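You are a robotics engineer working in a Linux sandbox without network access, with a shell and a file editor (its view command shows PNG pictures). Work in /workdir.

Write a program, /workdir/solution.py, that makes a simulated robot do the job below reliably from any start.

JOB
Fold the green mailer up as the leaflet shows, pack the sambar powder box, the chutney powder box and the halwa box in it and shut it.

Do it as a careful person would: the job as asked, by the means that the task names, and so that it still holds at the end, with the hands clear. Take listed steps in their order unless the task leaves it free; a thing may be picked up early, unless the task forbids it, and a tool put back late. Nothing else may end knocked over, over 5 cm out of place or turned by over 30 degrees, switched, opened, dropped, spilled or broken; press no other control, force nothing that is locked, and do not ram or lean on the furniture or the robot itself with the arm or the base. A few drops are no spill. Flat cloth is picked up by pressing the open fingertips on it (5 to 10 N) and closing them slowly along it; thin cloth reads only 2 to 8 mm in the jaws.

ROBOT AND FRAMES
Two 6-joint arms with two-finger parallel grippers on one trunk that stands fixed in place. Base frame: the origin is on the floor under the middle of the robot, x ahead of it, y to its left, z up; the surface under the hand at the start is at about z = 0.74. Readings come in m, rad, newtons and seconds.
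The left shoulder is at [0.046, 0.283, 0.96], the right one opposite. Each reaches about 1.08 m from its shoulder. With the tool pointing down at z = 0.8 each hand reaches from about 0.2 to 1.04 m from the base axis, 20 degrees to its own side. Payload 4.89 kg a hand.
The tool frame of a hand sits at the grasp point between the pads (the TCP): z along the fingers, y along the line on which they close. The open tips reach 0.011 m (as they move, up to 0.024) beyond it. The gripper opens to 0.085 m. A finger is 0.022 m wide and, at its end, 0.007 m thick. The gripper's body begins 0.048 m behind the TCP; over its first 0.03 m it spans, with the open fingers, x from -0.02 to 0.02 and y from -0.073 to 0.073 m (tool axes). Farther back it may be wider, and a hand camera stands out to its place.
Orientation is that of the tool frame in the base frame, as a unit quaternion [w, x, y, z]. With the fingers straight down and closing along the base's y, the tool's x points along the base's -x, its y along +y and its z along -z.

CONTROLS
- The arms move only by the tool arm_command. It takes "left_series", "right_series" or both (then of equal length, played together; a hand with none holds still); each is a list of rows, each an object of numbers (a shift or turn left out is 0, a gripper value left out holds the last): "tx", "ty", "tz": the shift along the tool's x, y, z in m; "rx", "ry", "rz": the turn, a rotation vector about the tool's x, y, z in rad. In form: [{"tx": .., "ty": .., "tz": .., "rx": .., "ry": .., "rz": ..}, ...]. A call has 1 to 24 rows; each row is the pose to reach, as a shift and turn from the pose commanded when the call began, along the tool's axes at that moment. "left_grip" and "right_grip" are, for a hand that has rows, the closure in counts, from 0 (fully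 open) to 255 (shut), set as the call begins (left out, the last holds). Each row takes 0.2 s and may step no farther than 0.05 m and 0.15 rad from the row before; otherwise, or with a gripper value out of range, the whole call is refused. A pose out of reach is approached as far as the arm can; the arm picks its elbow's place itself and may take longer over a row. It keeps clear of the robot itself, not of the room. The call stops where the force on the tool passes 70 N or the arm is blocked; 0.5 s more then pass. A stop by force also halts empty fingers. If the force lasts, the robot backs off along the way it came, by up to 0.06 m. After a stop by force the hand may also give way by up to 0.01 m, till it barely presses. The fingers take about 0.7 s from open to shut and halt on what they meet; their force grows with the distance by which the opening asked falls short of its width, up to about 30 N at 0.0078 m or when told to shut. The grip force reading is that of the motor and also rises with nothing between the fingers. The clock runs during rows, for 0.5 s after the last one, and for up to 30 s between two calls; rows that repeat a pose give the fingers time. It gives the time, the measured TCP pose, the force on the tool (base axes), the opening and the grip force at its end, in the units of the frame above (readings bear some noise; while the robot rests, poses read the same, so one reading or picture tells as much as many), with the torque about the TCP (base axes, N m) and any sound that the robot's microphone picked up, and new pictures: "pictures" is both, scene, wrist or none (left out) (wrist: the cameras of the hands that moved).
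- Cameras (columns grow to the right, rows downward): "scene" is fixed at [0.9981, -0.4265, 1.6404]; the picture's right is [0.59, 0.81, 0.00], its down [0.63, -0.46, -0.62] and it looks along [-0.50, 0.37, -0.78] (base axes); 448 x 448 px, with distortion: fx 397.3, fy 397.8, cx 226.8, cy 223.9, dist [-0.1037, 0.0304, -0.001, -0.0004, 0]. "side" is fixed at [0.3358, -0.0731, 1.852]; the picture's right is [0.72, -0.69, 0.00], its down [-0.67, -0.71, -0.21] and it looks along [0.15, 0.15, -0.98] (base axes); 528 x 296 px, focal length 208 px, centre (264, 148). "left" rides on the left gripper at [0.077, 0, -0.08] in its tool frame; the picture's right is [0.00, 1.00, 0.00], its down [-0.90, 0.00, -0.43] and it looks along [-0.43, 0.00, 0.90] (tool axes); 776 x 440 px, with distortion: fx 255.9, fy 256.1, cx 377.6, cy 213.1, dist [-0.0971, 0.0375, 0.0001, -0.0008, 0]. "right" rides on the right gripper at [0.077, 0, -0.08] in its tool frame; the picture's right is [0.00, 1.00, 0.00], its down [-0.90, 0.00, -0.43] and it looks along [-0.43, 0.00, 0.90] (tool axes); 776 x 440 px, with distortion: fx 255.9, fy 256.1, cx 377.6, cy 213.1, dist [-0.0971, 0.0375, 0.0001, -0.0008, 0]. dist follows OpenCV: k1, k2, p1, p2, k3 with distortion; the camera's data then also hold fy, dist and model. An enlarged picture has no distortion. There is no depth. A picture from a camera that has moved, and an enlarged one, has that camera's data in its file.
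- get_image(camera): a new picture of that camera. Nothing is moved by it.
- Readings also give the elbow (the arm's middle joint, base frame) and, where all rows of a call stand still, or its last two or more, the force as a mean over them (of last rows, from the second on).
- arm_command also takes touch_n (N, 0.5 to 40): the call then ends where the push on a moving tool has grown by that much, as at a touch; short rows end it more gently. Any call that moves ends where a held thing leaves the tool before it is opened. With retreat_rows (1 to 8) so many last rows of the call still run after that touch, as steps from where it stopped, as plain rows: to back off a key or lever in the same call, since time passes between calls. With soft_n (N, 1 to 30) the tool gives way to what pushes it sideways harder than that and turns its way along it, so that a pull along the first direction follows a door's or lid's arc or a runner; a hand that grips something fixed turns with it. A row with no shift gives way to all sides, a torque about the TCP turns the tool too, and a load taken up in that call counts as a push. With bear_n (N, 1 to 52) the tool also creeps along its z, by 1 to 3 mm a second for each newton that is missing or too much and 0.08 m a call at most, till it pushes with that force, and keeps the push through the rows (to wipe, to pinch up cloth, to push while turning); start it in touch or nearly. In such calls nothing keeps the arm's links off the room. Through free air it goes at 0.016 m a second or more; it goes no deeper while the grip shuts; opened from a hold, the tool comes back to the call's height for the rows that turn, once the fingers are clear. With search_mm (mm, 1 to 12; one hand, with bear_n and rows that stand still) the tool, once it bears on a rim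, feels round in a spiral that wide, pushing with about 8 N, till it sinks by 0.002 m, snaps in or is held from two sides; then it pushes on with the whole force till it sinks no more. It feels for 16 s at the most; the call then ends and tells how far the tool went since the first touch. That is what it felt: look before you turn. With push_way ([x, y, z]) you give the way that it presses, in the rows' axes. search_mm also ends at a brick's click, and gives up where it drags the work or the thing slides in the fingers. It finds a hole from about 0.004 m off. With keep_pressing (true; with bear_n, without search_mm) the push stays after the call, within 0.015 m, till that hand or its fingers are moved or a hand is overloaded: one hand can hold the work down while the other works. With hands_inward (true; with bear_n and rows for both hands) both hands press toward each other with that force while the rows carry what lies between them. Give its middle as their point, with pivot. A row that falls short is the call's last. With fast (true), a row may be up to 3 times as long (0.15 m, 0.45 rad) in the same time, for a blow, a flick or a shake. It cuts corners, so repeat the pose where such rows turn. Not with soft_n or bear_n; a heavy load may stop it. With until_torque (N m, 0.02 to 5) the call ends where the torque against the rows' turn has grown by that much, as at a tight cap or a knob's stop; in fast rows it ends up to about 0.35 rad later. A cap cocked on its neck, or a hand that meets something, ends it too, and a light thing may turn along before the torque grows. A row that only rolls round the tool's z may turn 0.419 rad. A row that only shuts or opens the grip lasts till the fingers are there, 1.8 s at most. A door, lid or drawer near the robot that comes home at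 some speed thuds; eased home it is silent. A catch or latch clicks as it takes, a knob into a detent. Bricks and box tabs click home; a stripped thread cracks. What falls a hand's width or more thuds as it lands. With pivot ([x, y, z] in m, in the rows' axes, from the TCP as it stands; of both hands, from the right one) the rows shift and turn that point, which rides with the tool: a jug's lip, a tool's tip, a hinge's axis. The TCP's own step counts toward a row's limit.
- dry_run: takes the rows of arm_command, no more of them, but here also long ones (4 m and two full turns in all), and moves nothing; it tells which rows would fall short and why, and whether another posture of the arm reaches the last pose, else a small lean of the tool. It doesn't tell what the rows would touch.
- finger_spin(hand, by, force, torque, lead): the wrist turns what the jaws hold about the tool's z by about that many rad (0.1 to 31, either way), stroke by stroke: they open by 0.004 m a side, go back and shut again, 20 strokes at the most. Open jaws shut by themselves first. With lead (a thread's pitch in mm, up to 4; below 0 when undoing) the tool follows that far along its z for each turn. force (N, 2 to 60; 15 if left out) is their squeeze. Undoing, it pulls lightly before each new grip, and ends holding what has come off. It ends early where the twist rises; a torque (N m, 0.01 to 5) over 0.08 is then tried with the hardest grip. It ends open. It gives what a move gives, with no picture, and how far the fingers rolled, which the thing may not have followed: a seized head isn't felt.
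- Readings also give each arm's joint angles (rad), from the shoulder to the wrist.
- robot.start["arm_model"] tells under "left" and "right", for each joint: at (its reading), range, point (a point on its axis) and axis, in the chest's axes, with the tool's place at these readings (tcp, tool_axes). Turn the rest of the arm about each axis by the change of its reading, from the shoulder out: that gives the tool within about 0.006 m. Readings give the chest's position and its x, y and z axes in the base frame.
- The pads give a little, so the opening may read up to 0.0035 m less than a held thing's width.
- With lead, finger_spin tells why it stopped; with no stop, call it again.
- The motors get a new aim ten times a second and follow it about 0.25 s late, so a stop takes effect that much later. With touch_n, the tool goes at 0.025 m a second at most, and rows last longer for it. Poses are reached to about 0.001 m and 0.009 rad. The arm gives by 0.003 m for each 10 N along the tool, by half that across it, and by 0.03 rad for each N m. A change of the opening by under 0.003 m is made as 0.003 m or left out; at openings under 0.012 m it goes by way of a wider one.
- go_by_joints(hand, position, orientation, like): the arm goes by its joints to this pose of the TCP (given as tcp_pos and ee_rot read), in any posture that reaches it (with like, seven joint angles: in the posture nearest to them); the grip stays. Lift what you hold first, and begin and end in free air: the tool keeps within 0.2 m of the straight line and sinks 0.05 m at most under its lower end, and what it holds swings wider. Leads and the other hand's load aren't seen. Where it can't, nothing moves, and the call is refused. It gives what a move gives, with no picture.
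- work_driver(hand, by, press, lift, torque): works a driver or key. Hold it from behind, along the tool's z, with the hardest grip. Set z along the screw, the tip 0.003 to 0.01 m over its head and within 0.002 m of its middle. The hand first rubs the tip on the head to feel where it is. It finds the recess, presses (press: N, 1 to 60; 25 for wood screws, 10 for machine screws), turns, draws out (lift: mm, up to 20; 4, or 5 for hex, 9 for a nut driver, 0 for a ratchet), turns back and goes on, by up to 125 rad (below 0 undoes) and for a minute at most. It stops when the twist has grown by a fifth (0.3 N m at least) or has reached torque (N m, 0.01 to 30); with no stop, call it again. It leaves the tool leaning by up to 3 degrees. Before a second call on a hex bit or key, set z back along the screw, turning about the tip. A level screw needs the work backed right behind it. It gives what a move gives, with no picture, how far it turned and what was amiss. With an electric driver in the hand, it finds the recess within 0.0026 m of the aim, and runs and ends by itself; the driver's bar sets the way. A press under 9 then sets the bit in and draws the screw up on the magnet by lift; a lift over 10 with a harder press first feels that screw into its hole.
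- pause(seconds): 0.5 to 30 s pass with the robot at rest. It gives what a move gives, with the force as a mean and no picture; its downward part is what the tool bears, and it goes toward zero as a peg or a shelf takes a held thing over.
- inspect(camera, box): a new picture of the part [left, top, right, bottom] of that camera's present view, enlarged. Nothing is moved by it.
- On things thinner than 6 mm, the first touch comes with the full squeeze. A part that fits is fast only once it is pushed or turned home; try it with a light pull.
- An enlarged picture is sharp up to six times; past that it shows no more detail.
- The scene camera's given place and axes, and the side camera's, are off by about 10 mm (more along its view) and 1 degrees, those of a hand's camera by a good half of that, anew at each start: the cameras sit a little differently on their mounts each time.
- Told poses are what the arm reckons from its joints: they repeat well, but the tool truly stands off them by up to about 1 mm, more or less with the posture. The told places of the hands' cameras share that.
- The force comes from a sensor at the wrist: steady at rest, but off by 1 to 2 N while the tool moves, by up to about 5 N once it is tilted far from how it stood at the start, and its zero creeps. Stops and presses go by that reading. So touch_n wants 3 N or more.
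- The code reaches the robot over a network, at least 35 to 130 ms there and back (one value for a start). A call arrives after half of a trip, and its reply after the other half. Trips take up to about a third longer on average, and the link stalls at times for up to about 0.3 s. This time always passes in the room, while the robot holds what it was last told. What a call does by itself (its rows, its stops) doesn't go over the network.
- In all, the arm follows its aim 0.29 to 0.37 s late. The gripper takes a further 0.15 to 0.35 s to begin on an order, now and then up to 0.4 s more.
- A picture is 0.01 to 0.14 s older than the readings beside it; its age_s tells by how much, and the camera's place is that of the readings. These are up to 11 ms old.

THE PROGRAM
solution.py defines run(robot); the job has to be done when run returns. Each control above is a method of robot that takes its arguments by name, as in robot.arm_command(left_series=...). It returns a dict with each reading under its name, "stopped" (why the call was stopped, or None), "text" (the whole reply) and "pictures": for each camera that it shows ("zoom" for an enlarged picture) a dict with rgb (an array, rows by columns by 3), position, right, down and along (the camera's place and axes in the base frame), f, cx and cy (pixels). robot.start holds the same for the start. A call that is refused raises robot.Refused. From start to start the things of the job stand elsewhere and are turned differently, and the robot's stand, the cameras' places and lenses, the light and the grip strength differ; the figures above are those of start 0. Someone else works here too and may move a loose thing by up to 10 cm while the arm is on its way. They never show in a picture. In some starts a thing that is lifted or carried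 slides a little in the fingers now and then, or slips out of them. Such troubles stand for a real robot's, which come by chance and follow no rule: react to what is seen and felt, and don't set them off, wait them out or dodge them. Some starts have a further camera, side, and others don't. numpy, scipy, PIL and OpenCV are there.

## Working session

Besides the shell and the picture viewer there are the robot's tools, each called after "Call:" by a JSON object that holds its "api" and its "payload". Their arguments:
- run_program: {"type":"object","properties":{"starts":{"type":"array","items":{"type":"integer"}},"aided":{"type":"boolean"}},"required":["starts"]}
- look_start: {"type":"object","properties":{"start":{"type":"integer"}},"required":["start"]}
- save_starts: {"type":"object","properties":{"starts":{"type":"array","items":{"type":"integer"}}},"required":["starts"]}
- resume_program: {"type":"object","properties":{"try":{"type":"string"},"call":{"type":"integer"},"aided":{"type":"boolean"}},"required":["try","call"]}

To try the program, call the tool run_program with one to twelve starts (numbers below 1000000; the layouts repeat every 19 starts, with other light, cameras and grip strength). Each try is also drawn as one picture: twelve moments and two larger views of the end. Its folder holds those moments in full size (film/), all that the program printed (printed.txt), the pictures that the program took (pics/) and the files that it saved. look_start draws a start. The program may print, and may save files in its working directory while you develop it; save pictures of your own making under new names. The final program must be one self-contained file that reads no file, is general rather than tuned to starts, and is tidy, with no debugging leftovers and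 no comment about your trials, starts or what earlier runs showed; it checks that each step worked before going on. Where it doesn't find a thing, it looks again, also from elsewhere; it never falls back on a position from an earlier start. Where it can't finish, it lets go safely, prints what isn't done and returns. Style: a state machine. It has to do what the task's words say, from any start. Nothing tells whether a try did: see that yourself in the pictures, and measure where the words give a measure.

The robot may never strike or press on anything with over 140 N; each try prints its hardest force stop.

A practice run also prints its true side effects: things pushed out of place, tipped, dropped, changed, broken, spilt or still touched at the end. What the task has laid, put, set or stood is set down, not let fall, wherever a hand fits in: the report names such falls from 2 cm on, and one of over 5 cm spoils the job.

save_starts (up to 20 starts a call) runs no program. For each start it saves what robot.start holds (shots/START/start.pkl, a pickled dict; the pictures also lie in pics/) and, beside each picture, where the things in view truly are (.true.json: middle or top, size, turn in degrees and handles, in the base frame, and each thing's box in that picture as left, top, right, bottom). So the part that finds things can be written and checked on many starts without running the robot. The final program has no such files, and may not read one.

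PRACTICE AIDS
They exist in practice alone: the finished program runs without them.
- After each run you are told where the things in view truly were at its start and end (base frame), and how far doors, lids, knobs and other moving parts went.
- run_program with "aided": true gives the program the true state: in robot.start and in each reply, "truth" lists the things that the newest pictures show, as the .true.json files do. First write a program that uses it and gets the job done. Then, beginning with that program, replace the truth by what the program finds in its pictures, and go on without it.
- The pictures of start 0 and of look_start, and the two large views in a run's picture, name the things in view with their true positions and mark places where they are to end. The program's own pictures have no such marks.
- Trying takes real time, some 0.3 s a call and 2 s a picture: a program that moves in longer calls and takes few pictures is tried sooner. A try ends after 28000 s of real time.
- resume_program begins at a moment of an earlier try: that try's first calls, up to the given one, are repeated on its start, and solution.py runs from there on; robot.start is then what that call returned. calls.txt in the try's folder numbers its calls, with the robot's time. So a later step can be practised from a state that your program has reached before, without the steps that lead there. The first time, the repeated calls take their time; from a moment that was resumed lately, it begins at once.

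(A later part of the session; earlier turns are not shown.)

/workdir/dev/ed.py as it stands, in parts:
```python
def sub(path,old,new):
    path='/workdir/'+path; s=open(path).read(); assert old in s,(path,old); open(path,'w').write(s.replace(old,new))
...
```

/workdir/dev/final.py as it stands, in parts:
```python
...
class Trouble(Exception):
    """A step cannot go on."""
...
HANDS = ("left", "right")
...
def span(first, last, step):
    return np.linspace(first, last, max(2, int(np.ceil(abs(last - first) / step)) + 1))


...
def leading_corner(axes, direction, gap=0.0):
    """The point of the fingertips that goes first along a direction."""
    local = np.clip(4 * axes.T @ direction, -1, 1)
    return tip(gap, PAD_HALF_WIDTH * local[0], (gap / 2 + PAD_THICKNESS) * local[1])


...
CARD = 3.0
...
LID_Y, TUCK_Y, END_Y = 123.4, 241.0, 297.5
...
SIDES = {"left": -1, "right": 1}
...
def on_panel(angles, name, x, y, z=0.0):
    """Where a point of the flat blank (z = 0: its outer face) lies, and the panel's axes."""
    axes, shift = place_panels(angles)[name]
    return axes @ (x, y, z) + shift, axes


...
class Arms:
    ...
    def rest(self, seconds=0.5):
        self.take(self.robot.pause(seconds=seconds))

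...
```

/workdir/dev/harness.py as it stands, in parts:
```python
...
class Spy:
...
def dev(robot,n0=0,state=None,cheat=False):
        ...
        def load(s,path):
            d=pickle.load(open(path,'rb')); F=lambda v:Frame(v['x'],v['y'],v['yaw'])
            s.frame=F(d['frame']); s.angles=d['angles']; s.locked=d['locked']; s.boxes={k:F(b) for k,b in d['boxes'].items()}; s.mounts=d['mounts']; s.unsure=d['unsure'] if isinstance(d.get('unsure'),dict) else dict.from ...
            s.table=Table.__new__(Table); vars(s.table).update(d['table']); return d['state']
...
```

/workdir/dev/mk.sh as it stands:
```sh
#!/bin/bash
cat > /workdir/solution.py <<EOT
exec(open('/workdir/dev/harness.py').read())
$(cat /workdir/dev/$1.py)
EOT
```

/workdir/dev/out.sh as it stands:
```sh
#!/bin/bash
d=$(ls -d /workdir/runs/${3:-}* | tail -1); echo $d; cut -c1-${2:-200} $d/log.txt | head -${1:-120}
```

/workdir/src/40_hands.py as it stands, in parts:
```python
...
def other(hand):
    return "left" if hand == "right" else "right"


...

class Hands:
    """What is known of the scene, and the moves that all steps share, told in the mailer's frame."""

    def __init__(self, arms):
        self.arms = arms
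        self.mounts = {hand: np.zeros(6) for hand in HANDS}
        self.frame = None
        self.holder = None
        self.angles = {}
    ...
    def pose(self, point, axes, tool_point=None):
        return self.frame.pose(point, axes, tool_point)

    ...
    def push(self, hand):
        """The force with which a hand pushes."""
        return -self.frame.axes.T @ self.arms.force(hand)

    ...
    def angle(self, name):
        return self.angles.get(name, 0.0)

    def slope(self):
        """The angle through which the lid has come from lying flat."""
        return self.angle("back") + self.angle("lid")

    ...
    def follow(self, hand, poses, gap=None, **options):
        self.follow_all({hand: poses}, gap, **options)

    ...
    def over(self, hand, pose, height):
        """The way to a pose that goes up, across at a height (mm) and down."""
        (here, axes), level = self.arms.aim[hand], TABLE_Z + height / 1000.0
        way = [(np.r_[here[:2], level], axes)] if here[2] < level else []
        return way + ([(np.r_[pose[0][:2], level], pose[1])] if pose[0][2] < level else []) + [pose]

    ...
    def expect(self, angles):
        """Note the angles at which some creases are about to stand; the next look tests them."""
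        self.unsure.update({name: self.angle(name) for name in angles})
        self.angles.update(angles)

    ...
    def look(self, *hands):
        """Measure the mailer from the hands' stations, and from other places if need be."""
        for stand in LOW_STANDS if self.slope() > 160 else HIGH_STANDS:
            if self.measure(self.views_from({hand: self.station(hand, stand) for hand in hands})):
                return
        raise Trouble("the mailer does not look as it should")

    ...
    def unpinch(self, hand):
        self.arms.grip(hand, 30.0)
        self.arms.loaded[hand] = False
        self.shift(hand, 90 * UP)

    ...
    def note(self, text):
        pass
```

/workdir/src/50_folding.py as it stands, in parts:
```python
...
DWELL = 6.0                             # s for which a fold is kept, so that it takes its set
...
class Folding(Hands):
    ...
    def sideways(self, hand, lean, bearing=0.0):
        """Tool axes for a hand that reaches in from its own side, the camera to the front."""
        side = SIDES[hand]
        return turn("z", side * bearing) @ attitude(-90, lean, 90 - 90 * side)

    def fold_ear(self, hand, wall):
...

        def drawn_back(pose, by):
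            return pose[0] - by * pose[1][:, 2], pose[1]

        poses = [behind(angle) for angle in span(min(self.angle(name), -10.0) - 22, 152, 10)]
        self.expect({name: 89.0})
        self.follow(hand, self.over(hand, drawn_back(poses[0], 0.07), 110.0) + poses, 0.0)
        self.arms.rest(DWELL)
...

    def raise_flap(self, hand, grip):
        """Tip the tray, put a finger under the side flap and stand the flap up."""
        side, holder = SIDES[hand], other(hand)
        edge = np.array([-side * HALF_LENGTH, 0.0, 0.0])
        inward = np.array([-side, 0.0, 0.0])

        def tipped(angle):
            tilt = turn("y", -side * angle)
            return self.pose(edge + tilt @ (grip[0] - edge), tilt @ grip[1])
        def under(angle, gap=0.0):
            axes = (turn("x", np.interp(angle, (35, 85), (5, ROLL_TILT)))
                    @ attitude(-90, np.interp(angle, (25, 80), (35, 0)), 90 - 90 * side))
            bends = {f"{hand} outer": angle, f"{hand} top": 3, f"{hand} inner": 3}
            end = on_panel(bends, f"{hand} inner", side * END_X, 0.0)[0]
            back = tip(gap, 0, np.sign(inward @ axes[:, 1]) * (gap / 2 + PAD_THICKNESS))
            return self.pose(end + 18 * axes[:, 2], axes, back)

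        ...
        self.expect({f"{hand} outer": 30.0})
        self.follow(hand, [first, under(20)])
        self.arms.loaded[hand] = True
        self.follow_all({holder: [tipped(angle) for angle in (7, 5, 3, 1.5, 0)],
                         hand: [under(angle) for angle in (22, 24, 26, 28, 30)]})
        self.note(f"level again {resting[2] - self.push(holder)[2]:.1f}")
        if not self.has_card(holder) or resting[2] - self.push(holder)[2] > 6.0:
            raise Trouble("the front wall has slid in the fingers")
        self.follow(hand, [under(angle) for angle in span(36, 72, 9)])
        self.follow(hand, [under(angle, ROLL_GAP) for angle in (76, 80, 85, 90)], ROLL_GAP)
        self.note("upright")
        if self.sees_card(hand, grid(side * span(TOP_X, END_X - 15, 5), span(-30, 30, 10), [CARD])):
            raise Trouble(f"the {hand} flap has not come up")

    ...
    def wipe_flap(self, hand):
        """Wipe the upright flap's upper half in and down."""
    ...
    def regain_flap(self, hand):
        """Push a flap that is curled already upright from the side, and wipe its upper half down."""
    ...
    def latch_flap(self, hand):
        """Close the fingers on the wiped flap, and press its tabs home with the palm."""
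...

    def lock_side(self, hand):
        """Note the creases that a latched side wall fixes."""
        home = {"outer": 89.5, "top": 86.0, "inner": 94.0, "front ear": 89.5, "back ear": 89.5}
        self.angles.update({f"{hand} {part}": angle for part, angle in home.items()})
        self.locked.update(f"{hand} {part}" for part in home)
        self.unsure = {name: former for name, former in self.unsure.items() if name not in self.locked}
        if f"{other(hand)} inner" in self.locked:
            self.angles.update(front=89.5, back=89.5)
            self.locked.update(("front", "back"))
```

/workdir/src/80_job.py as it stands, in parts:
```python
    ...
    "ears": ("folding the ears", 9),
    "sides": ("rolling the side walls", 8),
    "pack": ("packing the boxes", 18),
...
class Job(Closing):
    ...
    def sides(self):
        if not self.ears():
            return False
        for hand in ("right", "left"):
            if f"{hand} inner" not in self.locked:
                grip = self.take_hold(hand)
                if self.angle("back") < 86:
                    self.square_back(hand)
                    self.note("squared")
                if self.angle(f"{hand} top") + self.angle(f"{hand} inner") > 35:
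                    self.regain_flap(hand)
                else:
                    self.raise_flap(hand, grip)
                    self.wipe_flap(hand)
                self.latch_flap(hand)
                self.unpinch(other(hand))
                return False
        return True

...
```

View /tmp/v.png

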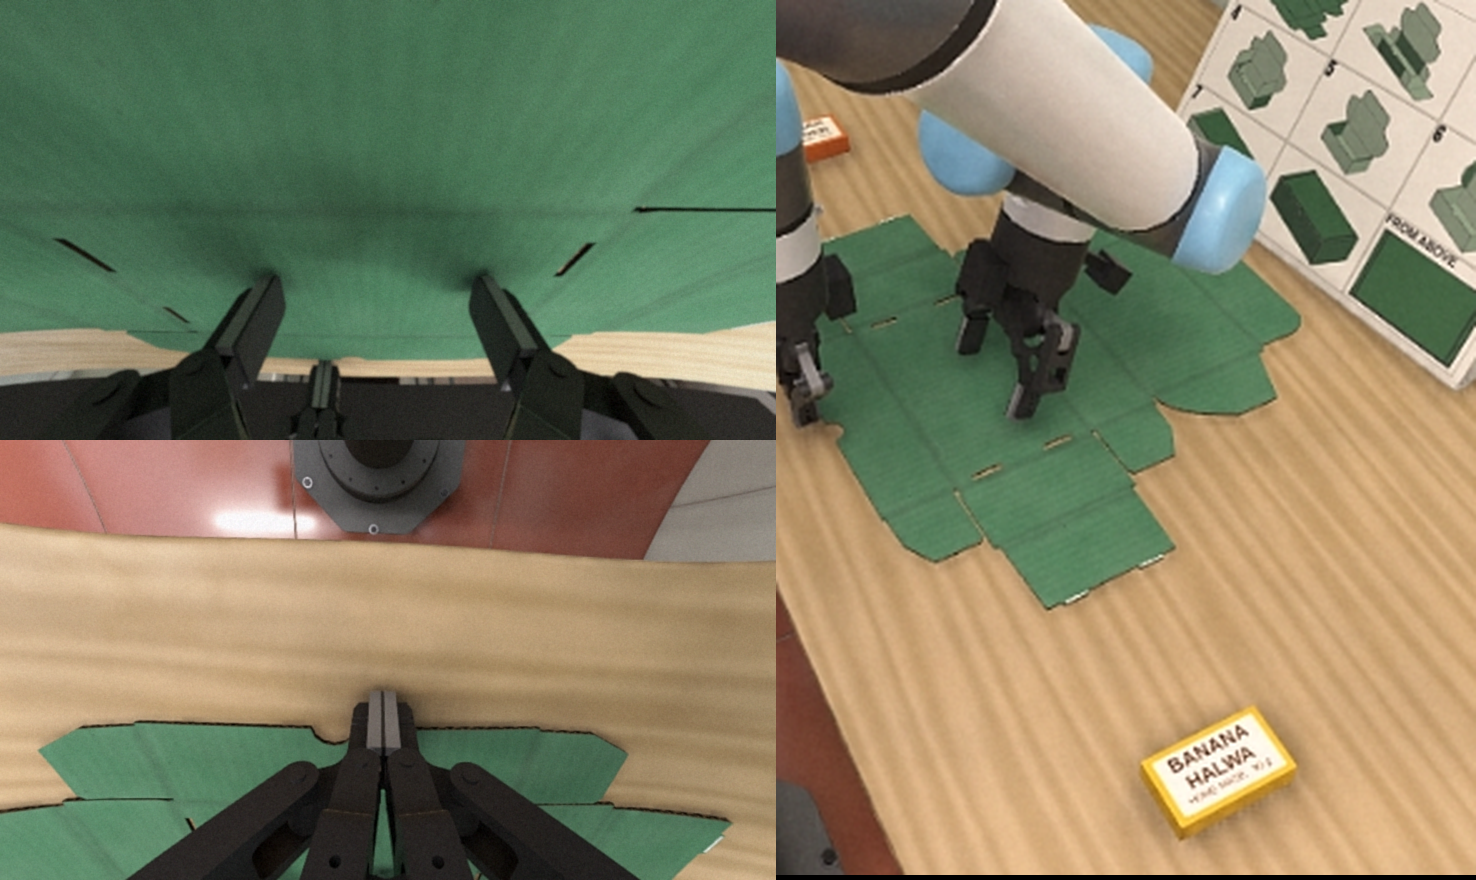

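```bash
cd /workdir && grep -h -E "edge found" runs/05[1-9]*/log.txt | cut -c1-150 | awk 'NR%1==0' | sed 's/|.*| L/ L/' | head -70; bash dev/mk.sh peek3
```

```text
[81] edge found 1.4 felt 16.6 lead 4.5 level 0.3 | L[  0.3 -16.6   3. ] R[ 0.   1.3 33.8] | d[-0.6  0.7] -0.2 t0 | 
[117] edge found -0.2 felt 15.3 lead 5.7 level -0.2 | L[-1.2 -2.3 33.5] R[-0.  15.3  0. ] | d[-0.3  0.6] -0.1 t0 | front=85
[60] edge found 1.2 felt 11.5 lead 6.9 level -0.0 | L[ -0.1 -11.5   3.9] R[-0.  -3.3 38.3] | d[2.4 1.3] 0.2 t0 | 
[96] edge found -0.7 felt 18.5 lead 4.8 level 0.2 | L[-1.3 -5.6 36.2] R[ 0.9 18.5  0.1] | d[1.9 0.4] -0.2 t0 | front=85
[82] edge found 1.2 felt 12.5 lead 6.4 level 0.7 | L[  0.1 -12.5   2.8] R[ 3.6 -0.7 34.6] | d[-1.   1.4] -0.2 t0 | 
[118] edge found -1.1 felt 16.8 lead 5.9 level 0.3 | L[ 1.4 -4.1 34.2] R[ 0.6 16.8  0.3] | d[-1.3  1. ] -0.5 t0 | front=85
[80] edge found 2.2 felt 17.0 lead 3.4 level 0.4 | L[ -0.9 -17.    2.6] R[ 2.2  3.3 34.2] | d[1.1 1.8] -0.4 t0 | 
[116] edge found -1.1 felt 18.1 lead 5.4 level 0.4 | L[-1.  -4.9 33. ] R[ 0.6 18.1  0.3] | d[0.7 0.7] -0.3 t0 | front=85 tuck=2
[81] edge found 2.1 felt 12.2 lead 5.6 level 0.0 | L[  0.2 -12.2   1.4] R[ 2.9  0.6 33.9] | d[0.4 2.4] -0.3 t0 | 
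[117] edge found -2.6 felt 17.9 lead 7.0 level 0.4 | L[-2.7 -4.  34.9] R[ 0.6 17.9  0.4] | d[0.7 2.5] -0.3 t0 | front=84 tuck=2
[96] edge found 2.0 felt 13.5 lead 5.2 level -0.2 | L[ -1.6 -13.5   1.6] R[ 1.4  1.1 32. ] | d[-0.8  2. ] -0.6 t0 | 
[131] edge found -1.5 felt 17.8 lead 6.0 level 0.2 | L[-1.2 -4.7 35.6] R[ 0.7 17.8  0.2] | d[-1.1  1.3] -0.6 t0 | front=84 tuck=2
[121] edge found 1.0 felt 17.7 lead 4.4 level 0.1 | L[ -1.4 -17.7   4.7] R[ 4.6  2.  35.5] | d[-0.1  0.8] -0.1 t0 | 
[157] edge found -0.9 felt 16.2 lead 6.0 level 0.1 | L[-0.8 -3.1 35.7] R[-0.4 16.2  0.1] | d[-0.1  0.7] -0.0 t0 | front=85
[103] edge found -0.0 felt 14.4 lead 6.8 level 0.7 | L[ -0.9 -14.4   3.1] R[ 3.2 -1.8 35.5] | d[-0.3  0.1] 0.0 t0 | 
[139] edge found 0.5 felt 17.1 lead 4.2 level 0.1 | L[-0.  -4.4 33.7] R[-0.7 17.1  0.5] | d[-1.1 -1. ] -0.4 t0 | front=85
[99] edge found 1.0 felt 16.2 lead 5.0 level 0.6 | L[  0.5 -16.2   2.7] R[ 1.4  3.5 34.1] | d[0.3 0.7] 0.1 t0 | 
[135] edge found 0.5 felt 19.1 lead 3.4 level -0.6 | L[ 0.1 -4.5 34.4] R[ 1.9 19.1  1.3] | d[-0.5 -0.4] -0.2 t0 | front=85
[113] edge found 1.3 felt 15.6 lead 4.9 level 0.2 | L[ -1.6 -15.6   3.6] R[ 0.2  1.6 34.9] | d[0.2 1.3] -0.3 t0 | 
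[149] edge found -0.3 felt 20.5 lead 3.6 level 0.2 | L[-0.  -6.2 35.4] R[ 1.6 20.5  0.1] | d[-1.3  0.2] -0.8 t0 | front=85
[72] edge found 2.7 felt 12.4 lead 5.0 level 0.4 | L[  0.5 -12.4   2.1] R[ 3.2 -1.2 37.7] | d[1.1 2.1] -0.0 t0 | 
[108] edge found -0.2 felt 17.9 lead 4.6 level 0.2 | L[-1.2 -4.  36.5] R[-0.3 17.9  1.1] | d[-0.7  0.2] -0.6 t0 | front=85
[80] edge found 1.1 felt 16.1 lead 5.0 level 0.2 | L[ -0.7 -16.1   2.4] R[ 2.6  0.4 36.6] | d[-0.6  1. ] -0.4 t0 | 
[116] edge found -0.4 felt 15.3 lead 5.9 level -0.5 | L[-2.2 -3.1 36.5] R[-0.1 15.3  0.1] | d[-0.9  0.6] -0.4 t0 | front=85
[118] edge found 1.7 felt 15.6 lead 4.5 level 0.2 | L[  0.  -15.6   5.7] R[ 2.1  0.8 33.3] | d[0.3 1.6] -0.2 t0 | 
[154] edge found -0.0 felt 20.6 lead 3.3 level 0.2 | L[ 0.2 -5.1 35.2] R[ 1.4 20.6  0.5] | d[-0.7  0.5] -0.5 t0 | front=85
[99] edge found 1.2 felt 13.1 lead 6.1 level 0.4 | L[ -0.8 -13.1   2.6] R[ 2.8  0.6 34.2] | d[-0.2  1.2] 0.2 t0 | 
[135] edge found -0.7 felt 21.2 lead 3.6 level -0.8 | L[-1.9 -7.  35.8] R[ 0.9 21.2 -0.8] | d[-0.8  1.1] -0.3 t0 | front=85
[78] edge found 1.0 felt 17.6 lead 4.4 level -0.1 | L[  0.2 -17.6   2.2] R[ 1.   3.8 34.5] | d[-0.5  1.2] -0.1 t0 | 
[114] edge found 0.1 felt 16.6 lead 4.9 level -0.4 | L[-1.5 -3.2 35.4] R[ 0.4 16.6 -0.6] | d[-0.1 -0.1] -0.1 t0 | front=85 tuck=2
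[67] edge found 0.4 felt 16.0 lead 5.7 level 0.3 | L[ -1.  -16.    2.9] R[ 2.5  0.2 36.5] | d[-0.   0.3] -0.2 t0 | 
[103] edge found 0.6 felt 20.9 lead 2.5 level 0.4 | L[-1.7 -7.2 36.8] R[ 1.5 20.9  0. ] | d[-1.  -0.7] -0.5 t0 | front=85
[80] edge found 0.7 felt 11.7 lead 7.3 level 0.2 | L[ -2.3 -11.7   2.7] R[ 2.4 -0.9 34.5] | d[-0.8  0.6] -0.2 t0 | 
[116] edge found -0.1 felt 15.4 lead 5.6 level 0.2 | L[-1.7 -2.8 33.7] R[-0.7 15.4  0.3] | d[-1.3  0.1] -0.2 t0 | front=85 tuck=2
[62] edge found 0.7 felt 17.8 lead 4.6 level 0.5 | L[ -0.8 -17.8   4.4] R[ 1.2  1.5 34.5] | d[-0.5  0.5] -0.2 t0 | 
[97] edge found 0.3 felt 18.8 lead 3.7 level -0.0 | L[-0.1 -4.9 34.7] R[ 0.1 18.8  0.9] | d[-1.6 -0.3] -0.5 t0 | front=85
[80] edge found 0.4 felt 16.9 lead 5.3 level 0.3 | L[ -1.2 -16.9   3. ] R[ 3.   0.7 35.2] | d[-0.2  0.5] -0.2 t0 | 
[116] edge found 0.1 felt 18.5 lead 4.0 level 0.4 | L[-0.9 -4.1 35.2] R[-0.1 18.5 -0.1] | d[-0.8 -0.2] -0.4 t0 | front=85 tuck=2
```

Call:
{"api": "resume_program", "payload": {"try": "072_start306", "call": 108, "aided": true}}

```text
start 306: the program ran to its end; ended at 174 s after 4 calls; force stops 0; side effects: parcel is still touched; picture: runs/076_start306/film.png
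truly, at the start (base frame, m): green mailer middle [0.497, -0.027, 0.741], turned -2.0 degrees; sambar powder box middle [0.336, 0.333, 0.75], turned -56.0 degrees; green mailer inside top [0.497, -0.023, 0.743], turned -2.0 degrees; chutney powder box middle [0.631, 0.344, 0.75], turned -142.0 degrees; halwa box middle [0.428, -0.35, 0.75], turned 19.0 degrees; green mailer right front ear middle [0.626, -0.122, 0.741], turned to -0.0 degrees (shut 90.0, open 0.0); green mailer tuck flap middle [0.507, 0.243, 0.741], turned to -0.0 degrees (shut 90.0, open 0.0); green mailer lid middle [0.504, 0.156, 0.741], turned to -0.0 degrees (shut 90.0, open 0.0); green mailer right outer wall middle [0.637, -0.031, 0.741], turned to -0.0 degrees (shut 90.0, open 0.0); green mailer right wall top middle [0.672, -0.033, 0.741], turned to 0.0 degrees (shut 90.0, open 0.0); green mailer front wall middle [0.494, -0.118, 0.741], turned to 0.0 degrees (shut 90.0, open 0.0); green mailer right inner wall middle [0.706, -0.034, 0.741], turned to 0.0 degrees (shut 90.0, open 0.0); green mailer left lid wing middle [0.383, 0.161, 0.741], turned to 0.0 degrees (shut 90.0, open 0.0); green mailer right lid wing middle [0.624, 0.152, 0.741], turned to 0.0 degrees (shut 90.0, open 0.0); green mailer back wall middle [0.5, 0.066, 0.741], turned to -0.0 degrees (shut 90.0, open 0.0); leaflet middle [0.878, 0.008, 0.873], turned -83.0 degrees
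truly, at the end (base frame, m): green mailer middle [0.447, -0.003, 0.741], turned -87.0 degrees; sambar powder box middle [0.439, 0.404, 0.75], turned 0.0 degrees; green mailer inside top [0.451, -0.002, 0.743], turned -87.0 degrees; chutney powder box middle [0.629, 0.405, 0.75], turned 180.0 degrees; halwa box middle [0.439, -0.41, 0.75], turned 0.0 degrees; green mailer front wall middle [0.355, -0.007, 0.742], turned to 0.0 degrees (shut 90.0, open 0.0); green mailer back wall middle [0.539, 0.002, 0.741], turned to 0.0 degrees (shut 90.0, open 0.0); green mailer left front ear middle [0.35, 0.125, 0.742], turned to 0.1 degrees (shut 90.0, open 0.0); green mailer right outer wall middle [0.453, -0.142, 0.742], turned to 0.0 degrees (shut 90.0, open 0.0); green mailer right back ear middle [0.544, -0.13, 0.742], turned to 0.1 degrees (shut 90.0, open 0.0); green mailer right wall top middle [0.455, -0.177, 0.742], turned to -0.1 degrees (shut 90.0, open 0.0); green mailer right front ear middle [0.362, -0.139, 0.742], turned to 0.0 degrees (shut 90.0, open 0.0); green mailer left outer wall middle [0.44, 0.137, 0.742], turned to 0.0 degrees (shut 90.0, open 0.0); green mailer lid middle [0.629, 0.006, 0.742], turned to 0.0 degrees (shut 90.0, open 0.0); green mailer left back ear middle [0.531, 0.134, 0.742], turned to 0.1 degrees (shut 90.0, open 0.0); green mailer right inner wall middle [0.457, -0.211, 0.742], turned to 0.1 degrees (shut 90.0, open 0.0)
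truly, parts that move: green mailer right front ear turns from 90 (shut) to 0 (open) degrees: -0 at the start, -0 to -0 on the way, 0 at the end; green mailer tuck flap turns from 90 (shut) to 0 (open) degrees: -0 at the start, -0 to 0.1 on the way, 0.1 at the end; green mailer lid turns from 90 (shut) to 0 (open) degrees: -0 at the start, -0 to -0 on the way, 0 at the end; green mailer right outer wall turns from 90 (shut) to 0 (open) degrees: -0 at the start, -0 to -0 on the way, 0 at the end; green mailer right wall top turns from 90 (shut) to 0 (open) degrees: 0 at the start, -0.2 to 0 on the way, -0.1 at the end; green mailer front wall turns from 90 (shut) to 0 (open) degrees: 0 at the start, 0 to 0 on the way, 0 at the end; green mailer right inner wall turns from 90 (shut) to 0 (open) degrees: 0 at the start, 0 to 0.2 on the way, 0.1 at the end; green mailer left lid wing turns from 90 (shut) to 0 (open) degrees: 0 at the start, 0 to 0 on the way, 0 at the end
```

```bash
cd /workdir && cp dev/good_072.py solution.py; bash dev/out.sh 40 400
```

```text
/workdir/runs/076_start306
time: 172.9
left_tcp_pos: [0.3047, 0.0163, 0.7631]
left_ee_rot: [0.002, -0.021, 1.0, -0.001]
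left_contact_force: [0.5, 1.6, 8.3]
left_ft_torque: [0.01, 0.15, 0.01]
left_finger_gap: 0.0
left_grip_force: 16.9
left_joint angles: [0.738, 0.405, 0.0, 2.246, 2.656, 1.571, 0.78]
left_elbow: [0.1789, 0.302, 1.3511]
right_tcp_pos: [0.4657, -0.0215, 0.7561]
right_ee_rot: [0.004, 0.983, 0.023, -0.184]
right_contact_force: [-0.9, 1.1, 34.5]
right_ft_torque: [-0.04, -0.12, 0.0]
right_finger_gap: 0.0857
right_grip_force: 0.7
right_joint angles: [0.471, 0.651, 0.0, 1.728, 2.039, 1.419, -2.744]
right_elbow: [0.2861, -0.2971, 1.2979]
left joints allow a turn about the tool's z of: [3.84, -2.269]
chest position: [-0.0006, -0.0, 0.96]
chest axes: [[1.0, 0.0, 0.0007], [0.0, 1.0, -0.0001], [-0.0007, 0.0001, 1.0]]
None
[2] peek | L[-1.5  0.6  7.9] R[-0.7 -0.6 34.7] | d[0. 0.] 0.0 t0 | 
[3] peek | L[-1.5  0.6  7.9] R[-0.7 -0.6 34.7] | d[0. 0.] 0.0 t0 | 
[4] peek | L[-1.5  0.6  7.9] R[-0.7 -0.6 34.7] | d[0. 0.] 0.0 t0 | 
{'x': 0.4467990334023872, 'y': -0.0025026322432837103, 'yaw': -87.26632994439127, 'origin': array([ 0.4, -0. ,  0.7]), 'axes': array([[ 0.,  1.,  0.],
       [-1.,  0.,  0.],
       [ 0.,  0.,  1.]])}
left [ -25.6 -141.    23.1] [ -25.5 -140.9   -0.9] [0.5, 1.5, 7.9] 0.0 17.0
right [19.9 18.  16.1] [19.9 14.1  6.1] [-0.6, 0.7, 34.7] 0.0857 0.6
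```

```bash
cd /workdir && cat dev/ed.py && python - <<'EOF'
import re
p='src/50_folding.py'; s=open(p).read()
s=s.replace('''        def drawn_back(pose, by):
            return pose[0] - by * pose[1][:, 2], pose[1]

''','')
s=s.replace('''    def raise_flap(self, hand, grip):''','''    def straighten_lid(self, hand, last):
        """Bend back a lid that leans over the tray, so that the side flap gets past its wing."""
        axes = self.sideways(hand, 54, -28)
        corner = leading_corner(axes, np.array([0.0, 1.0, 0.0]))

        def before(angle):
            point = on_panel({**self.angles, "lid": angle}, "lid", SIDES[hand] * 85.0, LID_Y + 72.0, CARD)[0]
            return self.pose(point, axes, corner)

        poses = [before(angle) for angle in span(self.angle("lid") + 14, last, 7)]
        self.expect({"lid": 0.0})
        self.follow(hand, self.over(hand, drawn_back(poses[0], 0.09), 170.0) + poses, 0.0)
        self.arms.rest(DWELL)
        self.note("straightened")
        self.follow(hand, [poses[0], drawn_back(poses[0], 0.09)])

    def raise_flap(self, hand, grip):''')
s=s.replace('''        self.follow(hand, [under(angle) for angle in span(36, 72, 9)])
''','''        self.follow(hand, [under(angle) for angle in span(36, 72, 9)])
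        self.note("steep")
        if self.push(hand) @ inward > 10.0:
            raise Trouble(f"the {hand} flap is caught on something")
''')
open(p,'w').write(s)
p='src/40_hands.py'; s=open(p).read()
s=s.replace('''class Hands:''','''def drawn_back(pose, by):
    """A pose moved back along its fingers."""
    return pose[0] - by * pose[1][:, 2], pose[1]


class Hands:''')
open(p,'w').write(s)
p='src/80_job.py'; s=open(p).read()
s=s.replace('''                if self.angle(f"{hand} top") + self.angle(f"{hand} inner") > 35:
                    self.regain_flap(hand)
                else:
                    self.raise_flap(hand, grip)
                    self.wipe_flap(hand)
                self.latch_flap(hand)
                self.unpinch(other(hand))
''','''                if self.locked and self.slope() > 94.5 and self.tries["lid"] < 3:
                    self.straighten_lid(hand, -12.0 - 8.0 * self.tries["lid"])
                    self.tries["lid"] += 1
                else:
                    self.roll_side(hand, grip)
                self.unpinch(other(hand))
''').replace('"rolling the side walls", 8','"rolling the side walls", 11')
open(p,'w').write(s)
p='src/50_folding.py'; s=open(p).read()
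s=s.replace('''    def lock_side(self, hand):''','''    def roll_side(self, hand, grip):
        if self.angle(f"{hand} top") + self.angle(f"{hand} inner") > 35:
            self.regain_flap(hand)
        else:
            self.raise_flap(hand, grip)
            self.wipe_flap(hand)
        self.latch_flap(hand)

    def lock_side(self, hand):''')
open(p,'w').write(s)
EOF
grep -n "drawn_back" src/*.py; cat dev/t4.py; cat > dev/t6.py <<'EOF'
@guarded
def run(robot):
    R,j=dev(robot)
    j.stop=('pack',)
    j.run()
EOF
bash dev/mk.sh t6
```

```text
def sub(path,old,new):
    path='/workdir/'+path; s=open(path).read(); assert old in s,(path,old); open(path,'w').write(s.replace(old,new))
def between(path,a,b,new):
    path='/workdir/'+path; s=open(path).read(); i=s.index(a); k=s.index(b,i) if b else len(s); open(path,'w').write(s[:i]+new+s[k:])
src/40_hands.py:22:def drawn_back(pose, by):
src/50_folding.py:166:        self.follow(hand, self.over(hand, drawn_back(poses[0], 0.07), 110.0) + poses, 0.0)
src/50_folding.py:168:        self.follow(hand, [behind(angle) for angle in span(135, 80, 18)] + [drawn_back(behind(80), 0.09)])
src/50_folding.py:195:        self.follow(hand, self.over(hand, drawn_back(poses[0], 0.09), 170.0) + poses, 0.0)
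src/50_folding.py:198:        self.follow(hand, [poses[0], drawn_back(poses[0], 0.09)])
src/70_closing.py:37:        def drawn_back(pose, by):
src/70_closing.py:42:        self.follow(hand, self.over(hand, drawn_back(poses[0], 0.08), 150.0) + poses, 0.0)
src/70_closing.py:45:        self.follow(hand, [behind(angle) for angle in span(140, 80, 20)] + [drawn_back(behind(80), 0.12)])
@guarded
def run(robot):
    R,j=dev(robot); j.run()
```

Call:
{"api": "run_program", "payload": {"starts": [306], "aided": true}}

```text
start 306: the program ran to its end; ended at 532 s after 297 calls; force stops 0; side effects: none; picture: runs/077_start306/film.png
truly, at the start (base frame, m): green mailer middle [0.497, -0.027, 0.741], turned -2.0 degrees; sambar powder box middle [0.336, 0.333, 0.75], turned -56.0 degrees; green mailer inside top [0.497, -0.023, 0.743], turned -2.0 degrees; chutney powder box middle [0.631, 0.344, 0.75], turned -142.0 degrees; halwa box middle [0.428, -0.35, 0.75], turned 19.0 degrees; green mailer right front ear middle [0.626, -0.122, 0.741], turned to -0.0 degrees (shut 90.0, open 0.0); green mailer tuck flap middle [0.507, 0.243, 0.741], turned to -0.0 degrees (shut 90.0, open 0.0); green mailer lid middle [0.504, 0.156, 0.741], turned to -0.0 degrees (shut 90.0, open 0.0); green mailer right outer wall middle [0.637, -0.031, 0.741], turned to -0.0 degrees (shut 90.0, open 0.0); green mailer right wall top middle [0.672, -0.033, 0.741], turned to 0.0 degrees (shut 90.0, open 0.0); green mailer front wall middle [0.494, -0.118, 0.741], turned to 0.0 degrees (shut 90.0, open 0.0); green mailer right inner wall middle [0.706, -0.034, 0.741], turned to 0.0 degrees (shut 90.0, open 0.0); green mailer left lid wing middle [0.383, 0.161,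 0.741], turned to 0.0 degrees (shut 90.0, open 0.0); green mailer right lid wing middle [0.624, 0.152, 0.741], turned to 0.0 degrees (shut 90.0, open 0.0); green mailer back wall middle [0.5, 0.066, 0.741], turned to -0.0 degrees (shut 90.0, open 0.0); leaflet middle [0.878, 0.008, 0.873], turned -83.0 degrees
truly, at the end (base frame, m): green mailer middle [0.471, 0.0, 0.741], turned -90.0 degrees; sambar powder box middle [0.44, 0.405, 0.75], turned 0.0 degrees; green mailer inside top [0.475, 0.0, 0.743], turned -90.0 degrees; chutney powder box middle [0.63, 0.405, 0.75], turned 180.0 degrees; halwa box middle [0.44, -0.41, 0.75], turned 0.0 degrees; green mailer tuck flap middle [0.514, 0.0, 0.947], turned to 23.4 degrees (shut 90.0, open 0.0); green mailer right lid wing middle [0.529, -0.121, 0.864], turned to 0.2 degrees (shut 90.0, open 0.0); green mailer left lid wing middle [0.529, 0.12, 0.864], turned to 0.4 degrees (shut 90.0, open 0.0); green mailer right wall top middle [0.47, -0.105, 0.804], turned to 93.1 degrees (shut 90.0, open 0.0); green mailer lid middle [0.529, 0.0, 0.863], turned to 3.4 degrees (shut 90.0, open 0.0); green mailer left wall top middle [0.471, 0.105, 0.804], turned to 93.3 degrees (shut 90.0, open 0.0); green mailer right front ear middle [0.437, -0.105, 0.772], turned to 89.5 degrees (shut 90.0, open 0.0); green mailer left front ear middle [0.438, 0.105, 0.772], turned to 89.5 degrees (shut 90.0, open 0.0); green mailer right outer wall middle [0.47, -0.109, 0.773], turned to 89.6 degrees (shut 90.0, open 0.0); green mailer right inner wall middle [0.471, -0.102, 0.773], turned to 86.3 degrees (shut 90.0, open 0.0); green mailer left outer wall middle [0.471, 0.108, 0.773], turned to 89.6 degrees (shut 90.0, open 0.0)
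truly, parts that move: green mailer right front ear turns from 90 (shut) to 0 (open) degrees: -0 at the start, -22.7 to 153.1 on the way, 89.5 at the end; green mailer tuck flap turns from 90 (shut) to 0 (open) degrees: -0 at the start, -0 to 54.4 on the way, 23.4 at the end; green mailer lid turns from 90 (shut) to 0 (open) degrees: -0 at the start, -0 to 15.5 on the way, 3.4 at the end; green mailer right outer wall turns from 90 (shut) to 0 (open) degrees: -0 at the start, -0 to 90.4 on the way, 89.6 at the end; green mailer right wall top turns from 90 (shut) to 0 (open) degrees: 0 at the start, -0.2 to 94.7 on the way, 93.1 at the end; green mailer front wall turns from 90 (shut) to 0 (open) degrees: 0 at the start, 0 to 144.6 on the way, 89.9 at the end; green mailer right inner wall turns from 90 (shut) to 0 (open) degrees: 0 at the start, 0 to 109.4 on the way, 86.3 at the end; green mailer left lid wing turns from 90 (shut) to 0 (open) degrees: 0 at the start, 0 to 0.4 on the way, 0.4 at the end
```

```bash
cd /workdir && cp dev/good_072.py solution.py; bash dev/out.sh 200 220 | sed -n '/== front/,$p'
```

```text
== front at call 99, 159 s
[107] look1  q0.98 0.443 -0.001 -88 err[-0.  -0.1] 0.0 
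[109] edge found 1.0 felt 16.2 lead 5.0 level -0.6 | L[ -0.9 -16.2   3.4] R[-0.   1.6 36.6] | d[0.  1.3] -0.3 t0 | 
[110] prised | L[ -3.4 -13.   12.9] R[ 0.3  2.6 35.9] | d[-0.1  1.8] -0.5 t0 | front=60
[114] look1  q0.97 0.445 -0.001 -88 err[0.1 0.4] 0.0 front=27
[116] swung | L[-0.7 -4.3 -1.2] R[ 0.8  1.5 36.8] | d[-0.1  1.7] -0.4 t0 | front=106
[118] overbent | L[ 0.5 -5.2  6.8] R[ 0.3  2.  36.1] | d[-0.2  1.6] -0.5 t0 | front=145 LFE=-23 RFE=-23
[125] look2  q0.97 0.444 -0.001 -88 err[0.2 0.6] 0.1 front=83 LFE=-8 RFE=-9
== front at call 125, 214 s
== back at call 125, 214 s
[128] pinched 2.9 | L[ 0.   0.6 -0.2] R[ 0.2 -1.7 -1.5] | d[0.7 0.1] -0.2 t0 | front=90
[135] look2  q0.87 0.421 0.000 -90 err[0.3 0.6] 0.0 front=88(85) LFE=-9 RFE=-8
== back at call 135, 228 s
[142] look1  q0.89 0.421 0.000 -90 err[0.2 0.7] -0.1 front=86 LFE=-8? RFE=-8?
[145] edge found -0.5 felt 18.2 lead 4.7 level 0.2 | L[-1.7 -4.  35.3] R[ 0.4 18.2 -0.5] | d[-0.5  0. ] -0.3 t0 | front=84
[146] prised | L[-1.7 -3.6 34.8] R[3.8 8.7 5.3] | d[-0.6  0. ] -0.3 t0 | front=84 tuck=54
[152] look2  q0.97 0.420 0.001 -90 err[-0.2  0.6] 0.1 front=84 LFE=-9 RFE=-8 tuck=23?
== back at call 152, 258 s
[159] look1  q0.97 0.420 0.001 -90 err[-0.2  1.2] -0.2 front=84 LFE=-9 RFE=-8 tuck=23?
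[161] swung | L[-0.1 -1.5 31.9] R[-0.   1.6 -0.6] | d[-0.1  0.9] -0.0 t0 | back=100 front=84 lid=13 tuck=31
[164] overbent | L[-0.3 -1.6 31.4] R[1.6 5.6 6.7] | d[-0.1  0.4] -0.2 t0 | back=148 front=84 LBE=-29 lid=8 tuck=24
[172] look2  q0.92 0.419 0.001 -91 err[0.4 0.7] 0.2 front=84 LFE=-9 RFE=-8 tuck=24 back=85? lid=6 LBE=-13 RBE=-13
== back at call 172, 299 s
== ears at call 172, 299 s
[175] pinched 2.9 | L[-1.   0.5  0.2] R[ 0.4 -2.1 -0.9] | d[0.5 0.3] -0.3 t0 | back=85 front=90 LBE=-12 lid=4 tuck=24
[179] look1  q0.85 0.470 0.000 -90 err[0.3 0.9] -0.0 front=89 LFE=-8 RFE=-8 tuck=24 back=82 lid=5 LBE=-13 RBE=-13?
[193] look2  q0.85 0.471 -0.000 -90 err[0.7 0. ] 0.1 front=84 LFE=-9 RFE=90 tuck=24 back=79? lid=5 LBE=-13 RBE=87
== ears at call 193, 348 s
[196] pinched 2.9 | L[ 0.4  0.8 -0.2] R[ 0.  -0.8  0.1] | d[1.1 0.7] -0.2 t0 | back=79 front=90 lid=4
[199] look1  q0.90 0.471 -0.001 -91 err[-0.2  0.4] 0.2 front=90 LFE=-9 RFE=90 tuck=25? back=77(79) lid=5 LBE=-13? RBE=87
[213] look2  q0.88 0.471 -0.001 -90 err[0.3 0.4] 0.2 front=78(85) LFE=91(89) RFE=89 tuck=24 back=78? lid=5 LBE=88 RBE=87
== ears at call 213, 396 s
== sides at call 213, 396 s
== ears at call 213, 396 s
[216] pinched 2.9 | L[-0.8  0.2  0.1] R[ 0.  -2.1 -1.5] | d[0.4 0.7] -0.3 t0 | back=78 front=90 lid=4
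[219] look1  q0.85 0.470 -0.000 -90 err[0.8 1. ] -0.0 front=89 LFE=91(89) RFE=90 tuck=25? back=76(78) lid=6(4) LBE=88 RBE=87
[222] squared | L[-0.5  0.7 -0.5] R[ 1.9 -1.9 -4.9] | d[0.4 0.6] -0.2 t0 | back=86 front=90
[226] level again 0.6 | L[-1.3  0.4  0.1] R[ 1.4 -2.5 -3.5] | d[0.1 0.8] -0.0 t0 | back=84 front=90 RI=8 RO=27 RT=9
[227] steep | L[-1.   0.9 -0.1] R[ 1.  -0.8 -0.5] | d[-0.4  0.8] -0.1 t0 | back=84 front=90 RI=7 RO=71 RT=8
[228] upright | L[-1.1  0.5  0. ] R[ 1.  -0.7  0.1] | d[-0.4  0.7] -0.1 t0 | back=84 front=90 RI=6 RO=90 RT=7
[231] wiped | L[-0.8  0.6  0.3] R[-1.2 -0.5  3.4] | d[-0.5  1.3] 0.3 t0 | back=84 front=90 RI=49 RO=90 RT=89
[238] pressed, gap 10.3 z 9.6 squeeze 8.3 | L[ 2.7  3.8 -2.5] R[ 1.4 -4.8 44.9] | d[-0.3  2.8] 0.8 t0 | back=84 front=89 RI=109 RO=90 RT=70
  ~~ call 240 heard: click, click
[240] pressed, gap 10.1 z 8.1 squeeze 3.0 | L[1.  2.1 1.5] R[ 0.6 -6.4 41.8] | d[-0.5  2.3] 0.8 t0 | back=84 front=89 RI=100 RO=90 RT=81
[244] pressed, gap 10.1 z 6.6 squeeze 9.3 | L[ 1.2  1.6 -0.3] R[ 0.5 -3.9 42.6] | d[0.1 1. ] 0.2 t0 | back=88 front=90 RI=86 RO=90 RT=95
[246] rolled | L[-0.6  0.2 -0.1] R[ 0.  -2.6  1.1] | d[0.1 0.7] 0.0 t0 | front=90 lid=4 RI=86 RO=90 RT=94
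[252] look2  q0.86 0.471 -0.000 -90 err[0.5 0.1] 0.3 front=90? LFE=91(89) tuck=24 back=86? lid=5(4) LBE=88
== sides at call 252, 462 s
== ears at call 252, 462 s
[255] pinched 2.9 | L[ 0.3  0.3 -0.5] R[-0.1 -0.7  0.3] | d[1.4 1.4] -0.3 t0 | back=88 front=90 lid=4 RI=86 RO=90 RT=94
[258] look1  q0.91 0.472 -0.002 -91 err[-0.1  0.4] 0.2 front=90 LFE=90 tuck=24? back=87 lid=5 LBE=87
[262] level again 0.0 | L[-0.2  0.5 -1.3] R[ 0.6 -0.2  0.2] | d[1.1 0.5] -0.4 t0 | front=90 LI=8 LO=27 LT=9 RI=86 RO=90 RT=94
[263] steep | L[-1.4  0.9 -0.8] R[ 0.4 -1.4  0.3] | d[ 0.9 -0. ] -0.1 t0 | front=90 LI=7 LO=70 LT=8 RI=86 RO=90 RT=94
[264] upright | L[-1.7  1.9  0.4] R[ 0.6 -0.6 -0.2] | d[1. 0.] -0.1 t0 | front=90 LI=6 LO=90 LT=6 RI=86 RO=90 RT=94
[267] wiped | L[0.1 1.1 3.2] R[ 0.3  0.1 -1.4] | d[1.1 0.2] -0.2 t0 | front=90 LI=36 LO=90 LT=99 RI=86 RO=90 RT=93
  ~~ call 285 heard: click, click
[289] pressed, gap 9.6 z 6.0 squeeze 9.3 | L[-0.8 -0.9 43.3] R[-1.5  0.1 -3.2] | d[0.1 0.4] 0.1 t1 | front=90 LI=86 LO=90 LT=94 RI=86 RO=90 RT=93
[291] rolled | L[-0.9  1.3 -0.3] R[-0.5 -1.2 -0.8] | d[0.  0.2] 0.2 t0 | front=90
[297] look2  q0.86 0.470 -0.000 -90 err[-0.1  0.4] 0.1 tuck=25(23) lid=3
== sides at call 297, 531 s
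== ears at call 297, 531 s
== pack at call 297, 531 s
EXIT
```

```bash
cd /workdir && python - <<'EOF'
import sys; sys.path.insert(0,'dev')
from ed import *
sub('src/70_closing.py','''        def drawn_back(pose, by):
            return pose[0] - by * pose[1][:, 2], pose[1]

''','')
EOF
cat > dev/t7.py <<'EOF'
@guarded
def run(robot):
    R,j=dev(robot,287)
    j.load('/workdir/runs/077_start306/state252.pkl')
    j.look(*HANDS)
    j.run('sides')
EOF
bash dev/mk.sh t7; cat src/70_closing.py
```

```text
# ---------------------------------------------------------------- closing

STRADDLE_GAP = 46.0


class Closing(Packing):
    """The moves that shut the mailer."""

    def bend_tuck(self, hand, last=110.0):
        """Press on the end of the tuck flap from above, and take it round its crease."""
        axes = attitude(-90)

        def on(angle, sunk):
            late = np.interp(angle, (60, 100), (0, 1))
            return self.pose(self.spot("tuck", 0, END_Y - 7 * late, tuck=angle) - sunk * UP, axes, tip(0, -8 * late))

        first = self.angle("tuck")
        self.expect({"tuck": 63.0})
        self.follow(hand, self.over(hand, on(first, -25), 290.0) + [on(first, -8), on(first, 0), on(first, 3)], 0.0)
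        self.arms.loaded[hand] = True
        self.note("on the tuck")
        self.follow(hand, [on(angle, np.interp(angle, (30, 80), (4, 1))) for angle in span(first, last, 6)])
        self.arms.rest(DWELL)
        self.note("tuck over")
        self.arms.loaded[hand] = False
        self.follow(hand, [on(angle, 0) for angle in span(last - 10, 60, 10)] + [on(55, -50)])

    def fold_wing(self, hand, last):
        side, name = SIDES[hand], f"{hand} wing"
        axes = self.sideways(hand, 58, -10)

        def behind(angle):
            point, panel = on_panel({**self.angles, name: angle}, name, side * (WING_X + 40), 174.0)
            overshoot = np.interp(angle, (0, 60, 100, 150), (0, 4, 0, 10))
            return self.pose(point + overshoot * panel[:, 2], axes, leading_corner(axes, panel[:, 2]))

        poses = [behind(angle) for angle in span(-40, last, 10)]
        self.expect({name: 95.0})
        self.follow(hand, self.over(hand, drawn_back(poses[0], 0.08), 150.0) + poses, 0.0)
        self.arms.rest(DWELL)
        self.note("wing over")
        self.follow(hand, [behind(angle) for angle in span(140, 80, 20)] + [drawn_back(behind(80), 0.12)])

    def straddle(self, lid, tuck, camera):
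        """The pose with one fingertip on the lid and the other on the tuck flap."""
        angles = {**self.angles, "lid": lid - self.angles["back"], "tuck": tuck}
        front = on_panel(angles, "tuck", 0.0, TUCK_Y + 38)[0]
        corner, panel = on_panel(angles, "lid", 0.0, TUCK_Y)
        along, across = (front - corner) @ panel[:, 1], (front - corner) @ panel[:, 2]
        rear = corner + (along - np.sqrt(STRADDLE_GAP ** 2 - across ** 2)) * panel[:, 1]
        line = unit(front - rear)
        axes = turn("x", np.degrees(np.arctan2(-line[2], -line[1]))) @ attitude(camera)
        return self.pose((front + rear) / 2, axes, tip(STRADDLE_GAP))

    def back_up(self, hand):
        """Stand the fingertips behind the back wall, so that the tray cannot slide away."""
        axes = attitude(90, 30, 90 - 40 * SIDES[hand])
        corner = leading_corner(axes, np.array([0.0, -1.0, 0.0]))
        poses = [self.pose((0, HALF_WIDTH + y, 35), axes, corner) for y in (25, 2)]
        self.follow(hand, self.over(hand, poses[0], 220.0) + poses[1:], 0.0)

    def lower_lid(self, hand):
        """Bring the lid down with the tuck flap held in, so that the flap enters behind the front wall."""
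        side = SIDES[hand]
        camera = 90 - 90 * side
        slope, tuck = self.slope(), self.angle("tuck")
        held_in = max(135.0, slope + 3)

        def through(*keys):
            return [self.straddle(lid, bend, camera) for one, two in zip(keys, keys[1:])
                    for lid, bend in np.linspace(one, two, 1 + int(np.ceil(np.abs(np.subtract(two, one)).max() / 4)))[1:]]

        def on_lid(z):
            return self.pose((0, -21, z), attitude(camera), tip(STRADDLE_GAP, 0, -side * STRADDLE_GAP / 2))

        first = self.straddle(slope, tuck - 8, camera)
        self.follow(hand, self.over(hand, (first[0] - 0.05 * first[1][:, 2], first[1]), 280.0) + [first], STRADDLE_GAP)
        self.arms.loaded[hand] = True
        self.note("astride")
        self.expect({"lid": 180.0 - self.angle("back"), "tuck": 90.0})
        self.follow(hand, through((slope, tuck - 8), (0.6 * slope + 0.4 * held_in, 92), (held_in, 114), (148, 114)))
        self.note("held in")
        self.follow(hand, through((148, 114), (153, 114), (158, 108)), touch_n=16.0)
        self.note("entered")
        self.arms.go(hand, [on_lid(HEIGHT + 11), on_lid(HEIGHT - 1.5)], touch_n=16.0)
        self.arms.rest(DWELL)
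        self.note("lowered")
        self.let_go(hand)

    def press_lid(self, hand, force):
        """Press on the lid's front edge; tells whether it went right down."""
        def at(z):
            return self.pose((0, -38, z), attitude(-90))

        self.follow(hand, self.over(hand, at(105), 170.0) + [at(95)], 0.0)
        self.expect({"lid": 181.0 - self.angle("back"), "tuck": 89.0})
        self.arms.go(hand, [at(HEIGHT - 1.5)], touch_n=force)
        self.arms.rest(DWELL)
        level = self.where(hand, tip())[2]
        self.note(f"pressed to {level:.1f}")
        self.follow(hand, [at(level + 12), at(130)])
        return level < HEIGHT + 4
```

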